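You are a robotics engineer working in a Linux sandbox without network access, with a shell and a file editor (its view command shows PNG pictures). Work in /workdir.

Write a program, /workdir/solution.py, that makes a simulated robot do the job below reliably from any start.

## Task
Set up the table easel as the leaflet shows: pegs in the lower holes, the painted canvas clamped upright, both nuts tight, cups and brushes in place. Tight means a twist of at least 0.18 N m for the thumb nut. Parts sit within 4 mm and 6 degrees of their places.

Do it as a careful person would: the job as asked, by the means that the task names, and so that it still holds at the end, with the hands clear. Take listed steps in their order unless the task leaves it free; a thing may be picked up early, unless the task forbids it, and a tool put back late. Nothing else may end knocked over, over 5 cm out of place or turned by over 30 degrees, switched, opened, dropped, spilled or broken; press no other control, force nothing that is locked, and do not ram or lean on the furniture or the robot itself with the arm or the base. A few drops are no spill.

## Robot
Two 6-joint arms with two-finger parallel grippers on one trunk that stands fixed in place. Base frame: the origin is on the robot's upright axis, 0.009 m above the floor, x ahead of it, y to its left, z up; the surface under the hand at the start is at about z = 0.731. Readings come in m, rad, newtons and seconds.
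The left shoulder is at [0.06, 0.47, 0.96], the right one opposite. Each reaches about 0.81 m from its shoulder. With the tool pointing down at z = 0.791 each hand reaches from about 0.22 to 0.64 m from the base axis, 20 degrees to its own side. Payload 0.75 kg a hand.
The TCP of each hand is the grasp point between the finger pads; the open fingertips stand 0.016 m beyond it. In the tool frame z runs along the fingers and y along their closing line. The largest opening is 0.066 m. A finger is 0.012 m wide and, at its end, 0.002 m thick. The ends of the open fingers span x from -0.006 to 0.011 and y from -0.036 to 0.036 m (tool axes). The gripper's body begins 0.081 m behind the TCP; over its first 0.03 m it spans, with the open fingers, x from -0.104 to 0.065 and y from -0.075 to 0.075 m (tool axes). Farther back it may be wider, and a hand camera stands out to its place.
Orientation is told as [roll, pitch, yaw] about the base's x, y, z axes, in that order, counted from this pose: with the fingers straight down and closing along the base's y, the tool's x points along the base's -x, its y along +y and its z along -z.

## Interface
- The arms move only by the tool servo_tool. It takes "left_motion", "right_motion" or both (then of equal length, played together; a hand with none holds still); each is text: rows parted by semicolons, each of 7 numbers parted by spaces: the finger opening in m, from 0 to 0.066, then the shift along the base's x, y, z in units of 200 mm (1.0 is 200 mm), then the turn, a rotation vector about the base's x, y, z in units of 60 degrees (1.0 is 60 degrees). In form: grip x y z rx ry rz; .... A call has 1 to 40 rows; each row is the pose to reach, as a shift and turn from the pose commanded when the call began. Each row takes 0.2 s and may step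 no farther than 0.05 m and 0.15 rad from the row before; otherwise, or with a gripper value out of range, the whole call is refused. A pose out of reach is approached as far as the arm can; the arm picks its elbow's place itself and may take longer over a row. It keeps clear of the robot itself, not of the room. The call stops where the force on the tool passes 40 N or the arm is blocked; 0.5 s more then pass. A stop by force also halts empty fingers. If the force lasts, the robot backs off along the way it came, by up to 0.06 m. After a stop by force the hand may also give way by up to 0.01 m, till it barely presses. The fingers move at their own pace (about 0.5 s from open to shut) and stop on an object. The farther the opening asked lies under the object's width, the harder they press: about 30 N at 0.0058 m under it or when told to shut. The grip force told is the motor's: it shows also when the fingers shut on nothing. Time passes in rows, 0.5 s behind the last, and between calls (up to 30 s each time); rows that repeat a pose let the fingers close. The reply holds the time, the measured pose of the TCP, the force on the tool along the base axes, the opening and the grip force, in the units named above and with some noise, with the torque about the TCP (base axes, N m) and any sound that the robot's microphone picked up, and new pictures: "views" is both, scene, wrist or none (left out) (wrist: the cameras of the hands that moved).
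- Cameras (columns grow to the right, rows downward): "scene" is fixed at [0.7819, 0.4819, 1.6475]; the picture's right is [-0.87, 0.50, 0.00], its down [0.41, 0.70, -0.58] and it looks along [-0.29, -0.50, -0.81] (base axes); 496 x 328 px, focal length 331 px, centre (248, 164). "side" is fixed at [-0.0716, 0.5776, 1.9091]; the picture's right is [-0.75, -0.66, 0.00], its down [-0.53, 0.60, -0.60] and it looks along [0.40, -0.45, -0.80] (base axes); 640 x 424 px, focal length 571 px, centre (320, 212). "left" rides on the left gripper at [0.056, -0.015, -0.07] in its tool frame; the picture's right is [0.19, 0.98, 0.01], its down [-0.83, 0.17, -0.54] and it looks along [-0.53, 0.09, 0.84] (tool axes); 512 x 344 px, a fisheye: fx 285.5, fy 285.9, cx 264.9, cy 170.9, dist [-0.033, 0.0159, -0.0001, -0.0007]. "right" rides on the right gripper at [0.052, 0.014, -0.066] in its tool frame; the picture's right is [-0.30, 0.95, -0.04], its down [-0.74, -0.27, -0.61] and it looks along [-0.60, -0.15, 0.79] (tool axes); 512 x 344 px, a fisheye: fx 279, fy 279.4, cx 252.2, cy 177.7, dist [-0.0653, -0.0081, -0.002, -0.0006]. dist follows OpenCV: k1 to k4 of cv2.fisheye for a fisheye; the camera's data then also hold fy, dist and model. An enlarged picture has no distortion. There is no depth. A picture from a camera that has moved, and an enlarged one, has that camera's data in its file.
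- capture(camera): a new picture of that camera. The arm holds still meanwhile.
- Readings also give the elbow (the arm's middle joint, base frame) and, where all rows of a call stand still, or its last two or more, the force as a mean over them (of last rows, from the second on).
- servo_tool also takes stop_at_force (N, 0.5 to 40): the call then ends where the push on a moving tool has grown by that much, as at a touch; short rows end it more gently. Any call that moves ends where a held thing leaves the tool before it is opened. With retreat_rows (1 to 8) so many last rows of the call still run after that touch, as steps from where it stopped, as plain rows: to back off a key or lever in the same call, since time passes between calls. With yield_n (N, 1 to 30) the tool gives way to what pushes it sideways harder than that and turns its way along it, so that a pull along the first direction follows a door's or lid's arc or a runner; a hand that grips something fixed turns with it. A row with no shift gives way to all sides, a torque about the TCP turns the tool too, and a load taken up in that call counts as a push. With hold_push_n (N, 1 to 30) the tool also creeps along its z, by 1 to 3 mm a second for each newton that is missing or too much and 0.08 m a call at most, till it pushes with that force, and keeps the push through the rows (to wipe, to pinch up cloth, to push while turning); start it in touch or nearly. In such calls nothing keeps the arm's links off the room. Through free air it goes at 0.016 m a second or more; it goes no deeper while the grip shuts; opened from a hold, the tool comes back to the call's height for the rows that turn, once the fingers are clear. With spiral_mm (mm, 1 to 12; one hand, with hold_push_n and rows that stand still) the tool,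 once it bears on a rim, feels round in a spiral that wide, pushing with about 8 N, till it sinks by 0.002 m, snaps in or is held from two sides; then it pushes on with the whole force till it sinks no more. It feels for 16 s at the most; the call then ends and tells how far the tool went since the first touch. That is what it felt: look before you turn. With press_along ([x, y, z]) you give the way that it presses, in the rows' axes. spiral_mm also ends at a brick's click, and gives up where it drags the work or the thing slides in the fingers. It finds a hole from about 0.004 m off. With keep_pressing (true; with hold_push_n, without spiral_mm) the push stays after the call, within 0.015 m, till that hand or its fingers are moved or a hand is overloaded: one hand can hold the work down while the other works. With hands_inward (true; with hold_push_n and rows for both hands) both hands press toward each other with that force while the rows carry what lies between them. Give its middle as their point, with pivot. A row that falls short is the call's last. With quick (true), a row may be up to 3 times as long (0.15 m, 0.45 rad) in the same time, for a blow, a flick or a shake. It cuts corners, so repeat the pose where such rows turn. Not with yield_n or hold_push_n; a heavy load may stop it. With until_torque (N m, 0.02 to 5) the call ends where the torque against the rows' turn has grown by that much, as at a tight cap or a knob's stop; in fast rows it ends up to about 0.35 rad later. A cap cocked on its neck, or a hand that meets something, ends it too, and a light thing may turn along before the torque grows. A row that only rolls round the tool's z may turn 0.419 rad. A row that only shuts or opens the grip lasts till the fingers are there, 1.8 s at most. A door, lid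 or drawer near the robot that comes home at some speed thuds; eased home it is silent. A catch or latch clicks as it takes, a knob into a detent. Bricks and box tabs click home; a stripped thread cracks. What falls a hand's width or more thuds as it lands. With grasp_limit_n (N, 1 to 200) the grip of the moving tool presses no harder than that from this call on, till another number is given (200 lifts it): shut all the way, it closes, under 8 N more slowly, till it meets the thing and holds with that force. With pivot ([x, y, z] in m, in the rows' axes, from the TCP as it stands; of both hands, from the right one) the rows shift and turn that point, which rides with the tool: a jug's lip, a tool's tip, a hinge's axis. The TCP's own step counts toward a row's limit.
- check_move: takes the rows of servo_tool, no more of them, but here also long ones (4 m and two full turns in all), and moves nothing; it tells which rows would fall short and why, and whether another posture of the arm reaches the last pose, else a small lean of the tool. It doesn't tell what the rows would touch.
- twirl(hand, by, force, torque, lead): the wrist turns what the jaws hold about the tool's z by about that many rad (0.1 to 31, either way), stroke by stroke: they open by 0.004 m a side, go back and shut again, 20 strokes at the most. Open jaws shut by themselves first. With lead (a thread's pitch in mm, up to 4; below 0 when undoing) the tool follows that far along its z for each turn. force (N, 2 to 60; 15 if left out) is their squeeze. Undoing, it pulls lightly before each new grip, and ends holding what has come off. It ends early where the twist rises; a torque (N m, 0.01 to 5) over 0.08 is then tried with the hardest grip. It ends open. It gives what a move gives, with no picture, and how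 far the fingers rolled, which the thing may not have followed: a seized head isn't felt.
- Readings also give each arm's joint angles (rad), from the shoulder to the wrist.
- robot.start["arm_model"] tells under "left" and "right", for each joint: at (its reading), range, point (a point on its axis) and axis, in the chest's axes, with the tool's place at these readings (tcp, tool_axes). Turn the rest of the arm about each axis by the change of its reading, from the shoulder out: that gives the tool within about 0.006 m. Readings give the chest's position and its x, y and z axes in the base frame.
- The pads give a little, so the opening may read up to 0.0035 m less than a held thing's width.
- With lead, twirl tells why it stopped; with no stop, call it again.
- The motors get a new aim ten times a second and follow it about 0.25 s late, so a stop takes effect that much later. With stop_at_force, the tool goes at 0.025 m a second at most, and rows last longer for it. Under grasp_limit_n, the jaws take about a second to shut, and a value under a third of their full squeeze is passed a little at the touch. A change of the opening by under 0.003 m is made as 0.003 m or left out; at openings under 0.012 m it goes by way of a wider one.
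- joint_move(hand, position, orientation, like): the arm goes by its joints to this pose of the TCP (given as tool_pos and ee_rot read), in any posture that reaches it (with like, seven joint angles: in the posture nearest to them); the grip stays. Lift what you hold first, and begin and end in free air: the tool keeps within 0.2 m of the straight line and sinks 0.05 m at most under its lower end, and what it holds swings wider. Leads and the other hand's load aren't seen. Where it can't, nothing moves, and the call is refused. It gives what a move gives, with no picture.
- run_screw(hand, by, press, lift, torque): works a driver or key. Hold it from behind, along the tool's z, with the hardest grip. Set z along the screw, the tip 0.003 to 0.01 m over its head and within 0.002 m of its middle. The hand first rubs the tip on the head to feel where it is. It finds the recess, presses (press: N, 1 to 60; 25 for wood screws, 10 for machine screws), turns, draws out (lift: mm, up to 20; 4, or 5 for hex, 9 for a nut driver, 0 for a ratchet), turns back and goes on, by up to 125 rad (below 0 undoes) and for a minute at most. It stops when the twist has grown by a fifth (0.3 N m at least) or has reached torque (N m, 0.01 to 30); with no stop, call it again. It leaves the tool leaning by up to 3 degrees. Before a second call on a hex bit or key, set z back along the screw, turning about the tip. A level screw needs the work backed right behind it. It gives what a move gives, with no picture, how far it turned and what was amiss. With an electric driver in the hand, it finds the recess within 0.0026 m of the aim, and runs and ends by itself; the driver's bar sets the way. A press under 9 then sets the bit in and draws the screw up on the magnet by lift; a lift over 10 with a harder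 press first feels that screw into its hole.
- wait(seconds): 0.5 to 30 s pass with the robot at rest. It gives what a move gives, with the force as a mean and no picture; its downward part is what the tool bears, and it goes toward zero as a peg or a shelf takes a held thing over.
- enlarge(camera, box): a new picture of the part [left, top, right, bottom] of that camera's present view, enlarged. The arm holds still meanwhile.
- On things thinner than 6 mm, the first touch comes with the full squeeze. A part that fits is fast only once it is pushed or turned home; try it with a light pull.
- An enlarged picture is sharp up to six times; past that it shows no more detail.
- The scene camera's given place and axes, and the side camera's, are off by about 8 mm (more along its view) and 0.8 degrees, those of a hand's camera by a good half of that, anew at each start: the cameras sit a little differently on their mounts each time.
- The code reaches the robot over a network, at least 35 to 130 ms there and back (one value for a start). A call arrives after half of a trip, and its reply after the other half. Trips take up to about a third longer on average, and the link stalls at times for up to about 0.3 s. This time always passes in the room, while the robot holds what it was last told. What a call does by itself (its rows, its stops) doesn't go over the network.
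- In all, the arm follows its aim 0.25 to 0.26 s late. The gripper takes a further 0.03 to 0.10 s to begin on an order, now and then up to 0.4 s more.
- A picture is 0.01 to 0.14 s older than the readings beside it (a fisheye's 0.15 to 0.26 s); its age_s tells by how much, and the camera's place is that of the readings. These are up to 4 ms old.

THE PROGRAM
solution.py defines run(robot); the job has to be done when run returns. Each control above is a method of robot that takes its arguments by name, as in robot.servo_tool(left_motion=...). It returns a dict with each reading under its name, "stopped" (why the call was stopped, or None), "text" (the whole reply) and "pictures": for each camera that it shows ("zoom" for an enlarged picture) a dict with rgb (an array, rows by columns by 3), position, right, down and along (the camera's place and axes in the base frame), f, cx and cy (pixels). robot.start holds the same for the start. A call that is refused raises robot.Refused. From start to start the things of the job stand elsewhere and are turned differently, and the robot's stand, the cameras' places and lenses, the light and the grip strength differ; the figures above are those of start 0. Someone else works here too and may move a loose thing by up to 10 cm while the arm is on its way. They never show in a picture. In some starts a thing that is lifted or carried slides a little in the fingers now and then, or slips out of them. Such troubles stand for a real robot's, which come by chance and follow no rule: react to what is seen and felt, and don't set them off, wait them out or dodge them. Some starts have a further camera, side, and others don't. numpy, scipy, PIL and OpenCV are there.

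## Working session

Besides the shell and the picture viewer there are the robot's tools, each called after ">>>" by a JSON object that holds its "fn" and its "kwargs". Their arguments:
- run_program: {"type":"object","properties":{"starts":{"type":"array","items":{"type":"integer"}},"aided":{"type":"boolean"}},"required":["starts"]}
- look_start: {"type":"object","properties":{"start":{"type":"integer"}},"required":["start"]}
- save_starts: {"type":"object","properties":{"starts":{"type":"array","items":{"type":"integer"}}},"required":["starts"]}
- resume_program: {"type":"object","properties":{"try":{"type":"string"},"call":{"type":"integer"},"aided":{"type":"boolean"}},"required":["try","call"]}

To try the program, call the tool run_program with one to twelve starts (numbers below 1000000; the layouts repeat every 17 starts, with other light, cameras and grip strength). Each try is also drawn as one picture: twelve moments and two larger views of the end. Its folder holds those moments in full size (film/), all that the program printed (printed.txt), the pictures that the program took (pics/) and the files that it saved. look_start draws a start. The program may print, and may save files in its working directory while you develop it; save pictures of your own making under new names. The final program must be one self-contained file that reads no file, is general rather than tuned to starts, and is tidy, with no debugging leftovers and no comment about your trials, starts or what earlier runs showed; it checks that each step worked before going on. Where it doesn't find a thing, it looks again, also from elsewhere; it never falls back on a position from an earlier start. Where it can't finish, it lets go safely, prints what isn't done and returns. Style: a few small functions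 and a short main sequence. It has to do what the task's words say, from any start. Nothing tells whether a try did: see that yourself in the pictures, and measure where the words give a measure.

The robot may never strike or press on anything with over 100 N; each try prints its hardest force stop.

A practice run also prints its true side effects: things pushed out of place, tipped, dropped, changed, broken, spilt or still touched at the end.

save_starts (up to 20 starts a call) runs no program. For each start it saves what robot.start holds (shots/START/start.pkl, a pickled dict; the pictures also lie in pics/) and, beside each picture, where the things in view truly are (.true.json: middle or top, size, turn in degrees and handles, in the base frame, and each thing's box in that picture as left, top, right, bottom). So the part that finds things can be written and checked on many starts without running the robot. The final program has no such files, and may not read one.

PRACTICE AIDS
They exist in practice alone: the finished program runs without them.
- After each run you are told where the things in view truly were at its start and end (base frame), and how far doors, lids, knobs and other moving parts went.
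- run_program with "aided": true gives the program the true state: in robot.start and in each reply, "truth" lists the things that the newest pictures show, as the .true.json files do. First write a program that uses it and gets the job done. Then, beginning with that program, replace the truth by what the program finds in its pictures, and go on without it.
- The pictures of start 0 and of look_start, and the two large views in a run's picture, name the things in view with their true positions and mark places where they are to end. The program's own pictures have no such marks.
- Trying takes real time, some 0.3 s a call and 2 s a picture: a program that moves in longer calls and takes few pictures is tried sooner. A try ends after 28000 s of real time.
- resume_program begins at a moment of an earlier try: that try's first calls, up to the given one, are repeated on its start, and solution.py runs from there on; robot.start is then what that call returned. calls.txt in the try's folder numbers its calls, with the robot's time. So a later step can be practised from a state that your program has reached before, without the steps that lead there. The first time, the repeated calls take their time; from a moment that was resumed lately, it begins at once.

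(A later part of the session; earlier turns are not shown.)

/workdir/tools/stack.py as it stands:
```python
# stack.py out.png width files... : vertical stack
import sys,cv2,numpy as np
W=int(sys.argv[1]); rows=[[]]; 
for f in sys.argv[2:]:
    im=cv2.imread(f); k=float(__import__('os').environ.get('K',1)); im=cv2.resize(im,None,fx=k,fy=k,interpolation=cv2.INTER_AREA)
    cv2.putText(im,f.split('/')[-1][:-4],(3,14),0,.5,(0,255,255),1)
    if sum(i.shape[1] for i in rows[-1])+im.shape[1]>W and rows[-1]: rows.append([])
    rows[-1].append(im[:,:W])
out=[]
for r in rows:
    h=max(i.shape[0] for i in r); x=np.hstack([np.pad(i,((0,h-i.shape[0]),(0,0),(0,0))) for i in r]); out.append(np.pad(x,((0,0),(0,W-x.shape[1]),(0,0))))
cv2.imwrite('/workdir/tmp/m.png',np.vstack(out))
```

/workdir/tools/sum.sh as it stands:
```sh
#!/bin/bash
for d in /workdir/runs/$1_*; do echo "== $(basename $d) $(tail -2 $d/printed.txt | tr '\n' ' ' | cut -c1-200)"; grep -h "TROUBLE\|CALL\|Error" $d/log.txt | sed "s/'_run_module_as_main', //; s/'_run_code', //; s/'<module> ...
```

>>> {"fn": "run_program", "kwargs": {"starts": [9,10,11,12,13,14,15,16]}}

```text
start 9: the program ran to its end; ended at 781 s after 439 calls; force stops 0; side effects: none; picture: runs/044_start9/film.png
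truly, at the start (base frame, m): easel base middle [0.399, 0.024, 0.767], turned -77.0 degrees; easel upright middle [0.561, 0.131, 0.854], turned 110.0 degrees; rest peg middle [0.304, -0.015, 0.753], turned -107.0 degrees; easel upright middle [0.593, -0.009, 0.854], turned 91.0 degrees; rest peg middle [0.311, -0.134, 0.753], turned -20.0 degrees; cross rail middle [0.336, 0.283, 0.743], turned -87.0 degrees; picture ledge middle [0.4, 0.285, 0.747], turned 99.0 degrees; top clamp middle [0.493, 0.308, 0.746], turned -91.0 degrees; head rail middle [0.592, 0.231, 0.742], turned -65.0 degrees; painted canvas middle [0.609, -0.244, 0.786], turned 91.0 degrees; dipper cup middle [0.304, -0.097, 0.755], turned -127.0 degrees; dipper cup middle [0.543, -0.347, 0.755], turned -154.0 degrees; blue stencil brush middle [0.511, -0.312, 0.797], turned -157.0 degrees; green stencil brush middle [0.514, -0.267, 0.792], turned -139.0 degrees; yellow stencil brush middle [0.508, -0.203, 0.787], turned 144.0 degrees; thumb nut middle [0.456, -0.161, 0.744], turned -68.0 degrees
truly, at the end (base frame, m): easel base middle [0.399, 0.024, 0.767], turned -77.0 degrees; easel upright middle [0.377, 0.069, 0.807], turned 13.0 degrees; rest peg middle [0.304, -0.015, 0.753], turned -107.0 degrees; easel upright middle [0.401, 0.086, 0.877], turned 103.0 degrees; rest peg middle [0.311, -0.134, 0.753], turned -20.0 degrees; cross rail middle [0.336, 0.283, 0.743], turned -87.0 degrees; picture ledge middle [0.4, 0.285, 0.747], turned 99.0 degrees; top clamp middle [0.493, 0.308, 0.746], turned -91.0 degrees; head rail middle [0.592, 0.231, 0.742], turned -65.0 degrees; painted canvas middle [0.609, -0.244, 0.786], turned 91.0 degrees; dipper cup middle [0.304, -0.097, 0.755], turned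 -127.0 degrees; dipper cup middle [0.543, -0.347, 0.755], turned -154.0 degrees; blue stencil brush middle [0.51, -0.312, 0.797], turned -157.0 degrees; green stencil brush middle [0.514, -0.267, 0.792], turned -139.0 degrees; yellow stencil brush middle [0.508, -0.203, 0.787], turned 144.0 degrees; thumb nut middle [0.456, -0.161, 0.744], turned -68.0 degrees
Stopped: the upright is not to be found. Not done: upright, cross rail, peg, peg, ledge, canvas, clamp, head rail, nut, nut, cup, cup, yellow brush, green brush, blue brush.
fitted 1 [439 t781 cpu166] MB 397

start 10: the program ran to its end; ended at 2606 s after 1483 calls; force stops 0; side effects: none; picture: runs/044_start10/film.png
truly, at the start (base frame, m): easel base middle [0.416, -0.008, 0.771], turned -88.0 degrees; easel upright middle [0.581, 0.099, 0.857], turned -84.0 degrees; rest peg middle [0.493, -0.237, 0.757], turned 52.0 degrees; easel upright middle [0.569, -0.037, 0.857], turned 100.0 degrees; rest peg middle [0.306, -0.231, 0.751], turned -9.0 degrees; cross rail middle [0.305, 0.254, 0.747], turned -93.0 degrees; picture ledge middle [0.487, 0.246, 0.75], turned 110.0 degrees; top clamp middle [0.377, 0.248, 0.75], turned -93.0 degrees; head rail middle [0.562, 0.278, 0.746], turned 96.0 degrees; painted canvas middle [0.631, -0.273, 0.79], turned 96.0 degrees; dipper cup middle [0.444, -0.286, 0.759], turned -112.0 degrees; dipper cup middle [0.586, -0.357, 0.759], turned -108.0 degrees; blue stencil brush middle [0.539, -0.348, 0.8], turned 111.0 degrees; green stencil brush middle [0.527, -0.308, 0.795], turned 158.0 degrees; yellow stencil brush middle [0.525, -0.219, 0.79], turned 69.0 degrees; thumb nut middle [0.325, -0.333, 0.745], turned -5.0 degrees
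truly, at the end (base frame, m): easel base middle [0.416, -0.008, 0.771], turned -88.0 degrees; easel upright middle [0.429, 0.053, 0.881], turned -89.0 degrees; rest peg middle [0.398, 0.053, 0.819], turned -82.0 degrees; easel upright middle [0.433, -0.067, 0.881], turned 92.0 degrees; rest peg middle [0.403, -0.069, 0.819], turned 148.0 degrees; cross rail middle [0.418, -0.008, 0.806], turned -88.0 degrees; picture ledge middle [0.412, -0.008, 0.836], turned -88.0 degrees; top clamp middle [0.436, -0.007, 0.941], turned -88.0 degrees; head rail middle [0.45, -0.007, 0.979], turned -88.0 degrees; painted canvas middle [0.419, -0.009, 0.889], turned -88.0 degrees; dipper cup middle [0.376, 0.113, 0.767], turned -159.0 degrees; dipper cup middle [0.446, 0.115, 0.767], turned 58.0 degrees; blue stencil brush middle [0.467, -0.132, 0.808], turned 144.0 degrees; green stencil brush middle [0.42, -0.134, 0.803], turned -80.0 degrees; yellow stencil brush middle [0.374, -0.135, 0.798], turned -155.0 degrees; thumb nut middle [0.449, 0.053, 0.993], turned -156.0 degrees
fitted 16 [1483 t2606 cpu225] MB 405

start 11: the program ran to its end; ended at 1337 s after 859 calls; force stops 0; side effects: none; picture: runs/044_start11/film.png
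truly, at the start (base frame, m): easel base middle [0.39, -0.057, 0.773], turned -87.0 degrees; easel upright middle [0.581, -0.012, 0.859], turned 78.0 degrees; rest peg middle [0.247, -0.331, 0.753], turned 107.0 degrees; easel upright middle [0.575, -0.155, 0.859], turned -90.0 degrees; rest peg middle [0.26, -0.363, 0.759], turned 64.0 degrees; cross rail middle [0.365, 0.249, 0.749], turned 73.0 degrees; picture ledge middle [0.648, 0.227, 0.752], turned -147.0 degrees; top clamp middle [0.509, 0.199, 0.752], turned -115.0 degrees; head rail middle [0.461, 0.221, 0.748], turned 64.0 degrees; painted canvas middle [0.56, -0.36, 0.792], turned 83.0 degrees; dipper cup middle [0.385, -0.245, 0.761], turned 139.0 degrees; dipper cup middle [0.498, -0.415, 0.761], turned -47.0 degrees; blue stencil brush middle [0.461, -0.348, 0.802], turned 18.0 degrees; green stencil brush middle [0.453, -0.413, 0.797], turned 41.0 degrees; yellow stencil brush middle [0.473, -0.259, 0.792], turned -147.0 degrees; thumb nut middle [0.403, -0.34, 0.749], turned 176.0 degrees
truly, at the end (base frame, m): easel base middle [0.387, -0.059, 0.773], turned -88.0 degrees; easel upright middle [0.402, 0.002, 0.882], turned 92.0 degrees; rest peg middle [0.38, 0.001, 0.825], turned 84.0 degrees; easel upright middle [0.405, -0.118, 0.882], turned -88.0 degrees; rest peg middle [0.384, -0.119, 0.825], turned 83.0 degrees; cross rail middle [0.39, -0.059, 0.808], turned 92.0 degrees; picture ledge middle [0.387, -0.058, 0.842], turned -88.0 degrees; top clamp middle [0.496, 0.206, 0.752], turned -108.0 degrees; head rail middle [0.455, 0.223, 0.748], turned 71.0 degrees; painted canvas middle [0.393, -0.056, 0.895], turned -88.0 degrees; dipper cup middle [0.385, -0.244, 0.761], turned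 139.0 degrees; dipper cup middle [0.499, -0.415, 0.761], turned -47.0 degrees; blue stencil brush middle [0.461, -0.348, 0.802], turned 18.0 degrees; green stencil brush middle [0.453, -0.412, 0.797], turned 41.0 degrees; yellow stencil brush middle [0.473, -0.259, 0.792], turned -147.0 degrees; thumb nut middle [0.403, -0.339, 0.749], turned 176.0 degrees
Stopped: the canvas is not to be found. Not done: canvas, clamp, head rail, nut, nut, cup, cup, yellow brush, green brush, blue brush.
fitted 6 [859 t1337 cpu170] MB 392

start 12: the program ran to its end; ended at 1697 s after 1097 calls; force stops 0; side effects: none; picture: runs/044_start12/film.png
truly, at the start (base frame, m): easel base middle [0.391, -0.045, 0.771], turned 107.0 degrees; easel upright middle [0.617, 0.047, 0.857], turned 92.0 degrees; rest peg middle [0.472, -0.289, 0.757], turned 6.0 degrees; easel upright middle [0.593, -0.11, 0.857], turned 88.0 degrees; rest peg middle [0.324, -0.233, 0.757], turned -167.0 degrees; cross rail middle [0.354, 0.242, 0.747], turned -100.0 degrees; picture ledge middle [0.44, 0.248, 0.75], turned -95.0 degrees; top clamp middle [0.552, 0.205, 0.75], turned 106.0 degrees; head rail middle [0.673, 0.262, 0.745], turned 23.0 degrees; painted canvas middle [0.622, -0.328, 0.79], turned 89.0 degrees; dipper cup middle [0.564, -0.297, 0.759], turned -42.0 degrees; dipper cup middle [0.594, -0.427, 0.759], turned -91.0 degrees; blue stencil brush middle [0.501, -0.319, 0.8], turned 25.0 degrees; green stencil brush middle [0.512, -0.283, 0.795], turned 172.0 degrees; yellow stencil brush middle [0.522, -0.413, 0.79], turned -123.0 degrees; thumb nut middle [0.308, -0.328, 0.743], turned -51.0 degrees
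truly, at the end (base frame, m): easel base middle [0.392, -0.045, 0.771], turned 107.0 degrees; easel upright middle [0.359, 0.008, 0.88], turned 107.0 degrees; rest peg middle [0.472, -0.289, 0.757], turned 6.0 degrees; easel upright middle [0.394, -0.107, 0.88], turned 107.0 degrees; rest peg middle [0.36, -0.136, 0.779], turned 7.0 degrees; cross rail middle [0.389, -0.046, 0.806], turned 107.0 degrees; picture ledge middle [0.44, 0.248, 0.75], turned -95.0 degrees; top clamp middle [0.553, 0.205, 0.75], turned 106.0 degrees; head rail middle [0.674, 0.262, 0.745], turned 22.0 degrees; painted canvas middle [0.622, -0.328, 0.79], turned 89.0 degrees; dipper cup middle [0.564, -0.297, 0.759], turned -42.0 degrees; dipper cup middle [0.595, -0.427, 0.759], turned -91.0 degrees; blue stencil brush middle [0.502, -0.319, 0.8], turned 25.0 degrees; green stencil brush middle [0.512, -0.283, 0.795], turned 172.0 degrees; yellow stencil brush middle [0.523, -0.412, 0.79], turned -123.0 degrees; thumb nut middle [0.308, -0.327, 0.743], turned -49.0 degrees
Stopped: the peg won't sit right in the hand. Not done: peg, peg, ledge, canvas, clamp, head rail, nut, nut, cup, cup, yellow brush, green brush, blue brush.
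fitted 3 [1097 t1697 cpu312] MB 403

start 13: the program ran to its end; ended at 2550 s after 1444 calls; force stops 0; side effects: none; picture: runs/044_start13/film.png
truly, at the start (base frame, m): easel base middle [0.417, 0.055, 0.781], turned -87.0 degrees; easel upright middle [0.59, 0.172, 0.867], turned 95.0 degrees; rest peg middle [0.301, -0.315, 0.761], turned 178.0 degrees; easel upright middle [0.594, 0.032, 0.867], turned 92.0 degrees; rest peg middle [0.307, -0.031, 0.767], turned -35.0 degrees; cross rail middle [0.324, 0.426, 0.757], turned -109.0 degrees; picture ledge middle [0.39, 0.337, 0.76], turned -110.0 degrees; top clamp middle [0.489, 0.376, 0.76], turned -96.0 degrees; head rail middle [0.604, 0.392, 0.756], turned -89.0 degrees; painted canvas middle [0.611, -0.203, 0.8], turned 92.0 degrees; dipper cup middle [0.463, -0.169, 0.769], turned 134.0 degrees; dipper cup middle [0.455, -0.246, 0.769], turned -80.0 degrees; blue stencil brush middle [0.494, -0.252, 0.81], turned 154.0 degrees; green stencil brush middle [0.511, -0.206, 0.805], turned -156.0 degrees; yellow stencil brush middle [0.509, -0.141, 0.8], turned -44.0 degrees; thumb nut middle [0.552, -0.182, 0.757], turned -35.0 degrees
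truly, at the end (base frame, m): easel base middle [0.419, 0.055, 0.781], turned -87.0 degrees; easel upright middle [0.432, 0.116, 0.891], turned 92.0 degrees; rest peg middle [0.418, -0.005, 0.833], turned -116.0 degrees; easel upright middle [0.437, -0.004, 0.891], turned 92.0 degrees; rest peg middle [0.4, 0.115, 0.829], turned 34.0 degrees; cross rail middle [0.421, 0.055, 0.816], turned -87.0 degrees; picture ledge middle [0.417, 0.055, 0.848], turned -86.0 degrees; top clamp middle [0.44, 0.056, 0.953], turned -87.0 degrees; head rail middle [0.453, 0.057, 0.989], turned 93.0 degrees; painted canvas middle [0.423, 0.06, 0.901], turned -87.0 degrees; dipper cup middle [0.378, 0.175, 0.777], turned 56.0 degrees; dipper cup middle [0.449, 0.179, 0.777], turned -128.0 degrees; blue stencil brush middle [0.471, -0.068, 0.819], turned -82.0 degrees; green stencil brush middle [0.425, -0.07, 0.813], turned -32.0 degrees; yellow stencil brush middle [0.379, -0.073, 0.808], turned 70.0 degrees; thumb nut middle [0.457, -0.003, 1.003], turned -169.0 degrees
fitted 16 [1444 t2550 cpu196] MB 412

start 14: the program ran to its end; ended at 1331 s after 819 calls; force stops 0; side effects: none; picture: runs/044_start14/film.png
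truly, at the start (base frame, m): easel base middle [0.423, -0.11, 0.786], turned 97.0 degrees; easel upright middle [0.552, 0.02, 0.873], turned 90.0 degrees; rest peg middle [0.271, -0.335, 0.772], turned -55.0 degrees; easel upright middle [0.552, -0.12, 0.873], turned 90.0 degrees; rest peg middle [0.283, -0.422, 0.772], turned 64.0 degrees; cross rail middle [0.327, 0.224, 0.762], turned 86.0 degrees; picture ledge middle [0.402, 0.194, 0.766], turned 91.0 degrees; top clamp middle [0.475, 0.216, 0.765], turned 98.0 degrees; head rail middle [0.581, 0.284, 0.761], turned -148.0 degrees; painted canvas middle [0.562, -0.355, 0.805], turned 90.0 degrees; dipper cup middle [0.296, -0.238, 0.774], turned 70.0 degrees; dipper cup middle [0.35, -0.536, 0.768], turned 12.0 degrees; blue stencil brush middle [0.442, -0.434, 0.816], turned -14.0 degrees; green stencil brush middle [0.484, -0.35, 0.811], turned 41.0 degrees; yellow stencil brush middle [0.462, -0.29, 0.806], turned 90.0 degrees; thumb nut middle [0.284, -0.154, 0.763], turned 24.0 degrees
truly, at the end (base frame, m): easel base middle [0.423, -0.11, 0.786], turned 97.0 degrees; easel upright middle [0.414, -0.172, 0.896], turned 97.0 degrees; rest peg middle [0.433, -0.17, 0.838], turned -116.0 degrees; easel upright middle [0.4, -0.053, 0.896], turned -83.0 degrees; rest peg middle [0.305, -0.16, 0.769], turned 67.0 degrees; cross rail middle [0.42, -0.111, 0.821], turned 96.0 degrees; picture ledge middle [0.402, 0.194, 0.766], turned 91.0 degrees; top clamp middle [0.475, 0.216, 0.765], turned 98.0 degrees; head rail middle [0.581, 0.284, 0.761], turned -148.0 degrees; painted canvas middle [0.562, -0.355, 0.805], turned 90.0 degrees; dipper cup middle [0.296, -0.238, 0.774], turned 70.0 degrees;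 dipper cup middle [0.35, -0.536, 0.768], turned 12.0 degrees; blue stencil brush middle [0.442, -0.433, 0.816], turned -14.0 degrees; green stencil brush middle [0.484, -0.35, 0.811], turned 41.0 degrees; yellow stencil brush middle [0.462, -0.29, 0.806], turned 90.0 degrees; thumb nut middle [0.284, -0.154, 0.763], turned 24.0 degrees
Stopped: the peg is not to be found. Not done: peg, ledge, canvas, clamp, head rail, nut, nut, cup, cup, yellow brush, green brush, blue brush.
fitted 4 [819 t1331 cpu202] MB 410

start 15: the program ran to its end; ended at 2819 s after 1661 calls; force stops 0; side effects: none; picture: runs/044_start15/film.png
truly, at the start (base frame, m): easel base middle [0.428, -0.025, 0.783], turned -77.0 degrees; easel upright middle [0.6, 0.1, 0.869], turned 96.0 degrees; rest peg middle [0.336, -0.11, 0.768], turned -2.0 degrees; easel upright middle [0.613, -0.039, 0.869], turned 96.0 degrees; rest peg middle [0.357, -0.273, 0.768], turned 49.0 degrees; cross rail middle [0.291, 0.297, 0.758], turned -67.0 degrees; picture ledge middle [0.385, 0.238, 0.762], turned 94.0 degrees; top clamp middle [0.489, 0.256, 0.761], turned 122.0 degrees; head rail middle [0.592, 0.388, 0.757], turned 10.0 degrees; painted canvas middle [0.644, -0.273, 0.801], turned 95.0 degrees; dipper cup middle [0.316, -0.177, 0.768], turned -15.0 degrees; dipper cup middle [0.591, -0.321, 0.77], turned 102.0 degrees; blue stencil brush middle [0.55, -0.346, 0.812], turned -106.0 degrees; green stencil brush middle [0.519, -0.236, 0.807], turned -168.0 degrees; yellow stencil brush middle [0.544, -0.282, 0.802], turned -39.0 degrees; thumb nut middle [0.35, -0.435, 0.754], turned 18.0 degrees
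truly, at the end (base frame, m): easel base middle [0.426, -0.024, 0.783], turned -79.0 degrees; easel upright middle [0.43, 0.038, 0.892], turned 101.0 degrees; rest peg middle [0.408, 0.033, 0.835], turned -102.0 degrees; easel upright middle [0.454, -0.079, 0.892], turned 101.0 degrees; rest peg middle [0.43, -0.083, 0.835], turned 95.0 degrees; cross rail middle [0.429, -0.024, 0.818], turned 101.0 degrees; picture ledge middle [0.425, -0.024, 0.851], turned -79.0 degrees; top clamp middle [0.447, -0.02, 0.956], turned -79.0 degrees; head rail middle [0.461, -0.016, 0.991], turned 102.0 degrees; painted canvas middle [0.43, -0.024, 0.905], turned -78.0 degrees; dipper cup middle [0.368, 0.088, 0.778], turned -123.0 degrees; dipper cup middle [0.436, 0.102, 0.778], turned 117.0 degrees; blue stencil brush middle [0.497, -0.138, 0.82], turned 26.0 degrees; green stencil brush middle [0.452, -0.147, 0.815], turned -112.0 degrees; yellow stencil brush middle [0.406, -0.156, 0.81], turned -14.0 degrees; thumb nut middle [0.474, -0.075, 1.004], turned 147.0 degrees
fitted 16 [1661 t2819 cpu240] MB 407

start 16: the program ran to its end; ended at 141 s after 61 calls; force stops 0; side effects: none; picture: runs/044_start16/film.png
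truly, at the start (base frame, m): easel base middle [0.415, -0.043, 0.785], turned -84.0 degrees; easel upright middle [0.587, 0.071, 0.871], turned 70.0 degrees; rest peg middle [0.585, -0.305, 0.771], turned -160.0 degrees; easel upright middle [0.576, -0.097, 0.871], turned 83.0 degrees; rest peg middle [0.259, -0.335, 0.771], turned -52.0 degrees; cross rail middle [0.366, 0.22, 0.761], turned 65.0 degrees; picture ledge middle [0.45, 0.255, 0.764], turned 79.0 degrees; top clamp middle [0.549, 0.227, 0.764], turned 86.0 degrees; head rail middle [0.633, 0.242, 0.76], turned -117.0 degrees; painted canvas middle [0.556, -0.332, 0.804], turned 83.0 degrees; dipper cup middle [0.37, -0.247, 0.773], turned -118.0 degrees; dipper cup middle [0.501, -0.359, 0.773], turned -139.0 degrees; blue stencil brush middle [0.458, -0.356, 0.814], turned -180.0 degrees; green stencil brush middle [0.47, -0.3, 0.809], turned 129.0 degrees; yellow stencil brush middle [0.459, -0.231, 0.804], turned 109.0 degrees; thumb nut middle [0.296, -0.055, 0.761], turned -112.0 degrees
truly, at the end (base frame, m): easel base middle [0.415, -0.043, 0.785], turned -84.0 degrees; easel upright middle [0.587, 0.071, 0.871], turned 70.0 degrees; rest peg middle [0.585, -0.305, 0.771], turned -160.0 degrees; easel upright middle [0.576, -0.097, 0.871], turned 83.0 degrees; rest peg middle [0.259, -0.335, 0.771], turned -52.0 degrees; cross rail middle [0.366, 0.22, 0.761], turned 65.0 degrees; picture ledge middle [0.45, 0.255, 0.764], turned 79.0 degrees; top clamp middle [0.549, 0.227, 0.764], turned 86.0 degrees; head rail middle [0.633, 0.242, 0.76], turned -117.0 degrees; painted canvas middle [0.556, -0.332, 0.804], turned 83.0 degrees; dipper cup middle [0.37, -0.247, 0.773], turned -118.0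 degrees; dipper cup middle [0.501, -0.359, 0.773], turned -139.0 degrees; blue stencil brush middle [0.458, -0.356, 0.814], turned -180.0 degrees; green stencil brush middle [0.47, -0.3, 0.809], turned 129.0 degrees; yellow stencil brush middle [0.459, -0.231, 0.804], turned 109.0 degrees; thumb nut middle [0.296, -0.055, 0.761], turned -112.0 degrees
Stopped: the project board is not to be seen. Not done: upright, upright, cross rail, peg, peg, ledge, canvas, clamp, head rail, nut, nut, cup, cup, yellow brush, green brush, blue brush.
fitted 0 [61 t141 cpu48] MB 260
```

```bash
cd /workdir && tools/sum.sh 044 170 14
```

```text
== 044_start10 fitted 16 [1483 t2606 cpu225] MB 405 
  TROUBLE [670 t1115 cpu152] (no hand can get the head rail to its place,) [fetch, make_room]
  TROUBLE [676 t1132 cpu159] (no hand can get the head rail to its place,) [fetch, make_room]
  TROUBLE [682 t1149 cpu166] (no hand can get the head rail to its place,) [fetch, make_room]
  TROUBLE [688 t1164 cpu172] (no hand can get the head rail to its place,) [fetch, make_room]
== 044_start11 Stopped: the canvas is not to be found. Not done: canvas, clamp, head rail, nut, nut, cup, cup, yellow brush, green brush, blue brush. fitted 6 [859 t1337 cpu170] MB 392 
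  TROUBLE [416 t668 cpu92] (the peg sticks,) [set_down, lower]
CALL 713 servo_tool [stopped in row 3 (right hand): the held thing left the tool; the commanded pose is now the measured one]
  TROUBLE [753 t1129 cpu123] (the canvas sticks,) [set_down, lower]
  TROUBLE [858 t1332 cpu170] (the canvas is not to be found,) [loose_part, look_for]
== 044_start12 Stopped: the peg won't sit right in the hand. Not done: peg, peg, ledge, canvas, clamp, head rail, nut, nut, cup, cup, yellow brush, green brush, blue brush. fitted 3 [1097 t1697 cpu312] MB 403 
  TROUBLE [456 t781 cpu133] ("the peg wont sit right in the hand",) [fetch]
  TROUBLE [578 t955 cpu172] ("the peg wont sit right in the hand",) [fetch]
  TROUBLE [709 t1144 cpu205] ("the peg wont sit right in the hand",) [fetch]
  TROUBLE [842 t1333 cpu243] ("the peg wont sit right in the hand",) [fetch]
  TROUBLE [978 t1524 cpu275] ("the peg wont sit right in the hand",) [fetch]
  TROUBLE [1095 t1691 cpu311] ("the peg wont sit right in the hand",) [fetch]
== 044_start13 fitted 16 [1444 t2550 cpu196] MB 412 
== 044_start14 Stopped: the peg is not to be found. Not done: peg, ledge, canvas, clamp, head rail, nut, nut, cup, cup, yellow brush, green brush, blue brush. fitted 4 [819 t1331 cpu202] MB 410 
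  TROUBLE [268 t440 cpu92] (the upright has not stayed in its place,) [confirm, misplacement]
  TROUBLE [697 t1100 cpu166] (the peg has gone,) [fetch, locate]
  TROUBLE [817 t1323 cpu202] (the peg is not to be found,) [loose_part, look_for]
== 044_start15 fitted 16 [1661 t2819 cpu240] MB 407 
  TROUBLE [464 t813 cpu122] (no hand can get the ledge to its place,) [fetch, make_room]
  TROUBLE [955 t1586 cpu205] (the nut sticks,) [set_down, lower]
== 044_start16 Stopped: the project board is not to be seen. Not done: upright, upright, cross rail, peg, peg, ledge, canvas, clamp, head rail, nut, nut, cup, cup, yellow brush, green brush, blue brush. fitted 0 [61
  TROUBLE [59 t130 cpu48] (the project board is not to be seen,) [survey, furnish]
== 044_start9 Stopped: the upright is not to be found. Not done: upright, cross rail, peg, peg, ledge, canvas, clamp, head rail, nut, nut, cup, cup, yellow brush, green brush, blue brush. fitted 1 [439 t781 cpu166]
  TROUBLE [265 t441 cpu93] (the upright has not stayed in its place,) [confirm, misplacement]
  TROUBLE [438 t775 cpu166] (the upright is not to be found,) [loose_part, look_for]
```

```bash
cd /workdir && sed -n '/STEP 0/,/not stayed/p' runs/044_start9/log.txt | cut -c1-170 | head -70
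```

```text
STEP 0 upright [121 t256 cpu80]
    0 locate upright moved [ 1.   0.6 -0.3  0.1 -0.1 -0.4] sup 0.81 1051
  plan [129 t277 cpu81] upright 0.97 left pad [ 7.  0. 66.] z [ 0.87  0.   -0.5 ] y [0. 1. 0.] seat
    0 take upright moved [ 1.8 -4.1  8.3  0.   0.1 -0.1] sup 0.84 305
    0 check_hold upright moved [ 0.3  0.5 -0.  -0.2 -0.1 -0. ] sup 0.94 116
  plan [140 t294 cpu81] upright 0.22 left pad [ 8. -0. 66.] z [ 0.86  0.   -0.5 ] y [-0.  1.  0.] seat
    0 find_base base moved [ 1.   0.8 -0.   0.  -0.  -0.2] sup 0.95 838
    1 line_up upright moved [-1.6  4.1  1.4 -0.2  0.1  0.1] sup 0.8 241
    register [ 0.8 -0.1  0.3]~[0.3 0.4] [0.3 0.2 0.4]~[0.3 0.4] [0.2 0.2 0.9]~[0.3 0.6]
    2 line_up upright moved [ 0.5  0.2 -0.1  0.  -0.   0. ] sup 0.91 189
    sink [0. 0.] 0 [ 2.   3.5 44.3] -> [ 5.   4.1 43.9] [ 0.1 -1.9  0.6] F [-0. -0. 15.] w 12.8 32.6 [175 t338 cpu84]
    sink [1.4 0. ] 0 [ 0.2  0.8 45.6] -> [ 6.1  2.  43.3] [-0.3 -1.9  0.7] F [-1. -3. 14.] w 12.8 32.6 [193 t354 cpu84]
    sink [-1.4  0. ] 0 [-2.3  0.4 45.9] -> [ 3.5  0.1 41.4] [-0.3 -1.6  0.5] F [ 0. -2. 12.] w 12.8 33.1 [211 t371 cpu84]
    sink [-0.7  1.2] 0 [-1.   1.6 44.2] -> [ 4.5  1.8 40.5] [-0.4 -1.5  0.5] F [ 1. -2. 10.] w 12.8 32.7 [219 t378 cpu84]
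    sink [ 0.7 -1.2] 0 [ 0.3 -1.1 42.7] -> [ 4.6 -1.  38.4] [-0.4 -1.1  0.5] F [ 0. -1.  9.] w 12.8 32.7 [223 t383 cpu84]
    sink [-0.7 -1.2] 0 [-1.1 -1.6 40.6] -> [-2.4  2.5 -1.9] [-0.2 -0.2  0.6] F [-1. -0.  3.] w 12.8 32.7 [235 t395 cpu85]
    register [-0.4  0.  -0.1]~[0.8 0.8] [1.8 1.1 0.7]~[0.4 0.5]
    3 misplacement upright moved [-0.6 -0.7  0.8 -0.4  0.2 -0.6] sup 0.32 607
    4 find_base base moved [-1.4 -0.9  0.  -0.   0.   0.2] sup 0.66 417
    register [0.1 0.2 0.1]~[0.3 0.4] [-1.1 -0.   0.3]~[0.6 0.7]
    5 misplacement upright moved [-14.5  -5.9  14.6  -0.6  -3.6   8.9] sup 0.28 813
    5 find_base base moved [ 1.1  0.3 -0.   0.  -0.  -0. ] sup 0.68 525
    register [ 0.1 -0.1  0.1]~[0.6 0.6] [1.3 0.5 0.5]~[0.5 0.5]
    6 misplacement upright moved [  1.6  -6.1  -8.1   0.7   0.4 -11.7] sup 0.34 622
    6 find_base base moved [-0.8 -0.  -0.  -0.   0.   0.1] sup 0.81 586
  TROUBLE [265 t441 cpu93] ('the upright has not stayed in its place',) ['_run_code', '<module>', 'run', 'install', 'confirm', 'misplacement']
```

```bash
cd /workdir && K=0.8 python tools/stack.py 1420 runs/044_start9/v001* runs/044_start9/v002* && sed -n '/STEP 6/,/not to be found/p' runs/044_start11/log.txt | cut -c1-170 | head -40; sed -n '/STEP 3/,/sticks/p' runs/044_start11/log.txt | cut -c1-170 | tail -22
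```

```text
STEP 6 canvas [585 t941 cpu113]
    23 locate canvas moved [ 0.3  0.7 -0.5  0.3 -0.2 -0.2] sup 0.95 288
  plan [591 t951 cpu114] canvas 0.61 right pad [-1.  0. 84.] z [-0.17  0.   -0.98] y [-0. -1. -0.] seat
    23 take canvas moved [ 0.5 -0.5  0.6 -0.   0.  -0. ] sup 0.81 95
    24 check_hold canvas moved [ 0.5  1.3  0.1  0.9 -0.1 -0. ] sup 0.51 37
  plan [601 t964 cpu114] canvas 0.37 right pad [-1.  0. 84.] z [-0.17  0.   -0.98] y [-0. -1. -0.] seat
    24 find_base base moved [-0.3 -1.1 -0.  -0.   0.  -0.2] sup 0.87 391
    25 line_up canvas moved [ 0.4 -1.3 -0.4 -0.4 -0.   0. ] sup 0.64 352
    register [-0.9 -0.8 -0. ]~[0.4 0.5] [-0.1 -0.1 -0.4]~[1.4 1.2] [0. 0. 0.]~[1.9 1.9]
    26 line_up canvas moved [-0.5 -0.4 -0.1  0.  -0.  -0. ] sup 0.7 349
    sink [0. 0.] 0 [-0.4  1.2 14.7] -> [-4.2  3.1 14.4] [ 0.8  1.7 -0.1] F [ 1. -0. 16.] w 11.2 24.0 [638 t1022 cpu122]
    sink [2.5 0. ] 0 [ 2.8 -0.5 16.6] -> [ 1.5  0.7 14.2] [0.6 0.7 0. ] F [-1.  1. 11.] w 11.2 24.1 [640 t1024 cpu122]
    sink [-2.5  0. ] 0 [-0.2  1.3 14.2] -> [-1.8  2.  13.9] [ 0.7  0.7 -0.1] F [-2.  2. 10.] w 11.0 24.4 [658 t1040 cpu122]
    sink [-1.2  2.2] 0 [-0.8  1.3 17.2] -> [-1.9  3.3 13.9] [0.6 0.7 0. ] F [-3.  1. 10.] w 11.0 23.5 [662 t1044 cpu122]
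    sink [ 1.3 -2.2] 0 [ 2.  -2.  18.9] -> [ 1.3 -0.3 13.6] [ 0.7  0.6 -0.3] F [0. 1. 9.] w 11.0 23.3 [664 t1046 cpu122]
    sink [-1.3 -2.2] 0 [-1.  -2.1 17.2] -> [-1.7 -1.7 13.4] [0.6 0.8 0. ] F [-2.  1.  8.] w 11.0 23.9 [666 t1049 cpu122]
    sink [1.3 2.2] 0 [ 2.2  1.7 15. ] -> [ 0.8  2.8 13.5] [0.7 0.3 0. ] F [-0.  2. 10.] w 11.0 24.4 [672 t1055 cpu122]
    sink [3.8 2.2] 0 [ 4.1  2.9 13.9] -> [ 2.2  3.3 13.6] [0.6 1.  0.1] F [-2.  1. 10.] w 11.0 23.9 [690 t1071 cpu122]
    sink [0.  4.4] 0 [ 0.6  4.6 14.9] -> [ 0.1  5.  13.7] [ 0.7  0.6 -0.1] F [-0.  1.  9.] w 11.2 24.0 [694 t1075 cpu122]
    sink [-3.8  2.2] 0 [-1.9  4.7 18.9] -> [-3.5  7.  18.8] [ 1.5  1.2 -0.3] F [ 1.  1. 12.] w 10.6 24.2 [712 t1091 cpu122]
CALL 713 servo_tool ['stopped in row 3 (right hand): the held thing left the tool; the commanded pose is now the measured one']
    sink [-3.8 -2.2] 0 [-2.7 -1.3 19.3] -> [-5.2  1.2 19.3] [ 1.2  1.4 -0.1] F [-1.  1. 12.] w 0.0 16.9 [731 t1108 cpu122]
    sink [-0.  -4.4] 0 [ 0.8 -3.9 23.2] -> [-3.1 -6.5  3.4] [-0.   0.5  0.2] F [ 1. -4. 12.] w 0.0 16.8 [734 t1112 cpu122]
    sink [ 3.8 -2.2] 0 [ 1.2 -6.2  7. ] -> [ 0.5 -4.9  6.8] [0.4 0.5 0.4] F [-3.  1.  8.] w 0.0 16.6 [752 t1128 cpu123]
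  TROUBLE [753 t1129 cpu123] ('the canvas sticks',) ['_run_code', '<module>', 'run', 'install', 'set_down', 'lower']
  likeliest canvas (False,) 0.29 [249. -99. 742.] 72 tilt 0
    27 search canvas moved [0.7 1.5 0.1 0.  1.4 0.6] sup 0.35 434
  likeliest canvas (True,) 0.38 [442. -89. 763.] 92 tilt 0
    28 search canvas moved [-1.2 -0.6 -0.2 -0.   0.  -0. ] sup 0.33 342
  likeliest canvas (False,) 0.46 [ 246. -120.  742.] 84 tilt 1
    29 search canvas moved [-7.3  1.5 -4.1  0.2  1.4 -0.3] sup 0.44 490
  likeliest canvas (True,) 0.37 [ 573. -349.  760.] -71 tilt 83
    30 search canvas moved [ 7.1  1.8 -2.7 -5.4 -1.3 -4.2] sup 0.32 422
  TROUBLE [858 t1332 cpu170] ('the canvas is not to be found',) ['_run_code', '<module>', 'run', 'install', 'loose_part', 'look_for']
  plan [314 t555 cpu90] peg 1.03 right pad [ 1.  0. 25.] z [ 0.59  0.   -0.81] y [-0. -1. -0.] seat
    10 take peg moved [ 0.1  0.3 -0.3 -0.   0.   0. ] sup 0.86 54
    11 check_hold peg moved [-0.3 -0.5  0.2  1.4 -0.7  0. ] sup 0.33 4
  plan [327 t573 cpu90] peg 0.42 right pad [ 1.  0. 25.] z [ 0.59  0.   -0.81] y [-0. -1. -0.] seat
    11 find_base base moved [-0.1  0.7  0.   0.  -0.   0. ] sup 0.96 389
    12 line_up peg moved [ 2.1 -0.1 -1.4 -0.   0.5 -0. ] sup 0.85 126
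    register [-0.2  0.1 -0.5]~[0.3 0.5] [-0.5  0.5  0.4]~[0.3 0.5] [0. 0. 0.]~[1.9 1.9]
    13 line_up peg moved [-0.3  0.7  0.3 -0.  -0.  -0. ] sup 0.88 126
    sink [0. 0.] 0 [ 0.4 -0.3 19.5] -> [-1.7 -1.  15.8] [-0.2  0.1  0. ] F [7. 2. 6.] w 12.7 23.4 [348 t606 cpu91]
    sink [1.4 0. ] 0 [ 1.7  0.3 19.1] -> [ 0.1 -0.4 14.8] [ 0.1  0.3 -0. ] F [2. 0. 1.] w 12.7 24.2 [352 t610 cpu91]
    sink [-1.4  0. ] 0 [-1.8  0.5 17.9] -> [-3.7 -0.8 16.1] [-0.1  0.4 -0.1] F [5. 2. 5.] w 12.7 23.2 [356 t614 cpu91]
    sink [-0.7  1.2] 0 [-0.9  1.4 18.8] -> [-3.5  1.6 15.9] [0.1 0.1 0.3] F [3. 1. 5.] w 12.7 23.7 [364 t621 cpu91]
    sink [ 0.7 -1.2] 0 [ 1.  -0.7 18.6] -> [-1.7 -1.6 14.1] [-0.   0.1  0. ] F [6. 3. 7.] w 12.7 24.1 [369 t625 cpu91]
    sink [-0.7 -1.2] 0 [-0.7 -0.8 17.5] -> [-2.1 -2.6 14. ] [ 0.1  0.1 -0.1] F [8. 2. 7.] w 12.7 24.2 [376 t632 cpu91]
    sink [0.7 1.2] 0 [ 0.4  0.9 17.2] -> [-1.8  0.1 14.9] [-0.2  0.6  0.1] F [4. 0. 3.] w 12.7 24.0 [380 t635 cpu91]
    sink [2.1 1.2] 0 [ 1.6  1.  18.5] -> [ 0.2  0.5 15.1] [-0.2  0.4  0.2] F [3. 1. 3.] w 12.7 24.0 [384 t639 cpu91]
    sink [0.  2.4] 0 [ 0.1  2.  18.5] -> [-1.5  1.6 14.9] [-0.1  0.3  0.1] F [5. 1. 5.] w 12.7 24.2 [388 t643 cpu91]
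    sink [-2.1  1.2] 0 [-2.1  1.7 17.5] -> [-4.6  0.2 15.4] [0.1 0.2 0.1] F [4. 1. 3.] w 12.7 24.2 [398 t651 cpu91]
    sink [-2.1 -1.2] 0 [-1.6 -1.  18.6] -> [-3.9 -2.9 15.4] [0.1 0.1 0. ] F [4. 1. 5.] w 12.7 24.1 [404 t656 cpu92]
    sink [-0.  -2.4] 0 [ 0.4 -2.5 18.7] -> [-1.9 -4.4 13.6] [-0.1  0.2 -0. ] F [6. 3. 5.] w 12.7 24.3 [409 t661 cpu92]
    sink [ 2.1 -1.2] 0 [ 1.9 -0.8 16.2] -> [-0.8 -1.5 14.4] [-0.1  0.3 -0. ] F [3. 1. 3.] w 12.7 24.5 [415 t667 cpu92]
  TROUBLE [416 t668 cpu92] ('the peg sticks',) ['_run_code', '<module>', 'run', 'install', 'set_down', 'lower']
```

View /workdir/tmp/m.png

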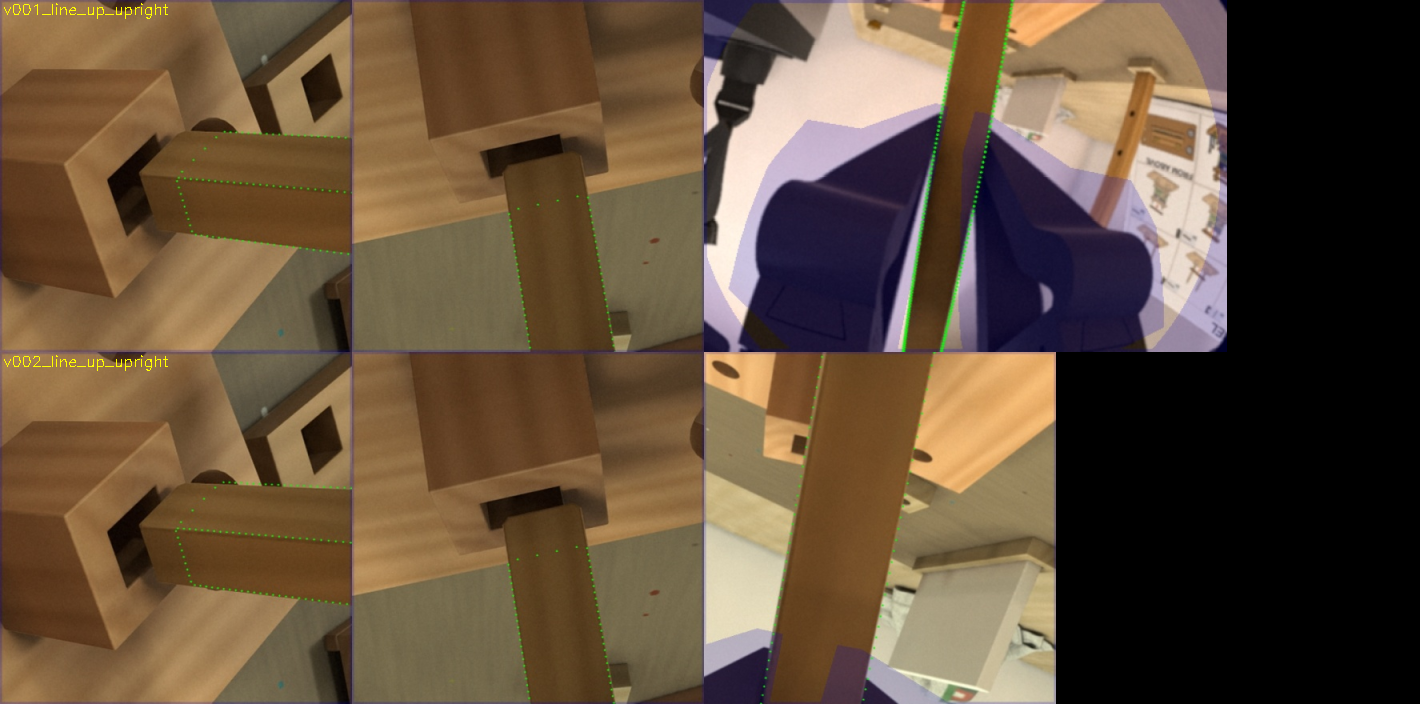

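```bash
cd /workdir && K=0.8 python tools/stack.py 1420 runs/044_start11/v025* runs/044_start11/v012* runs/044_start11/v013*; ls runs/044_start11/film
```

```text
00_0s.png
01_68s.png
02_106s.png
03_154s.png
04_220s.png
05_332s.png
06_416s.png
07_577s.png
08_794s.png
09_982s.png
10_1146s.png
11_1337s.png
```

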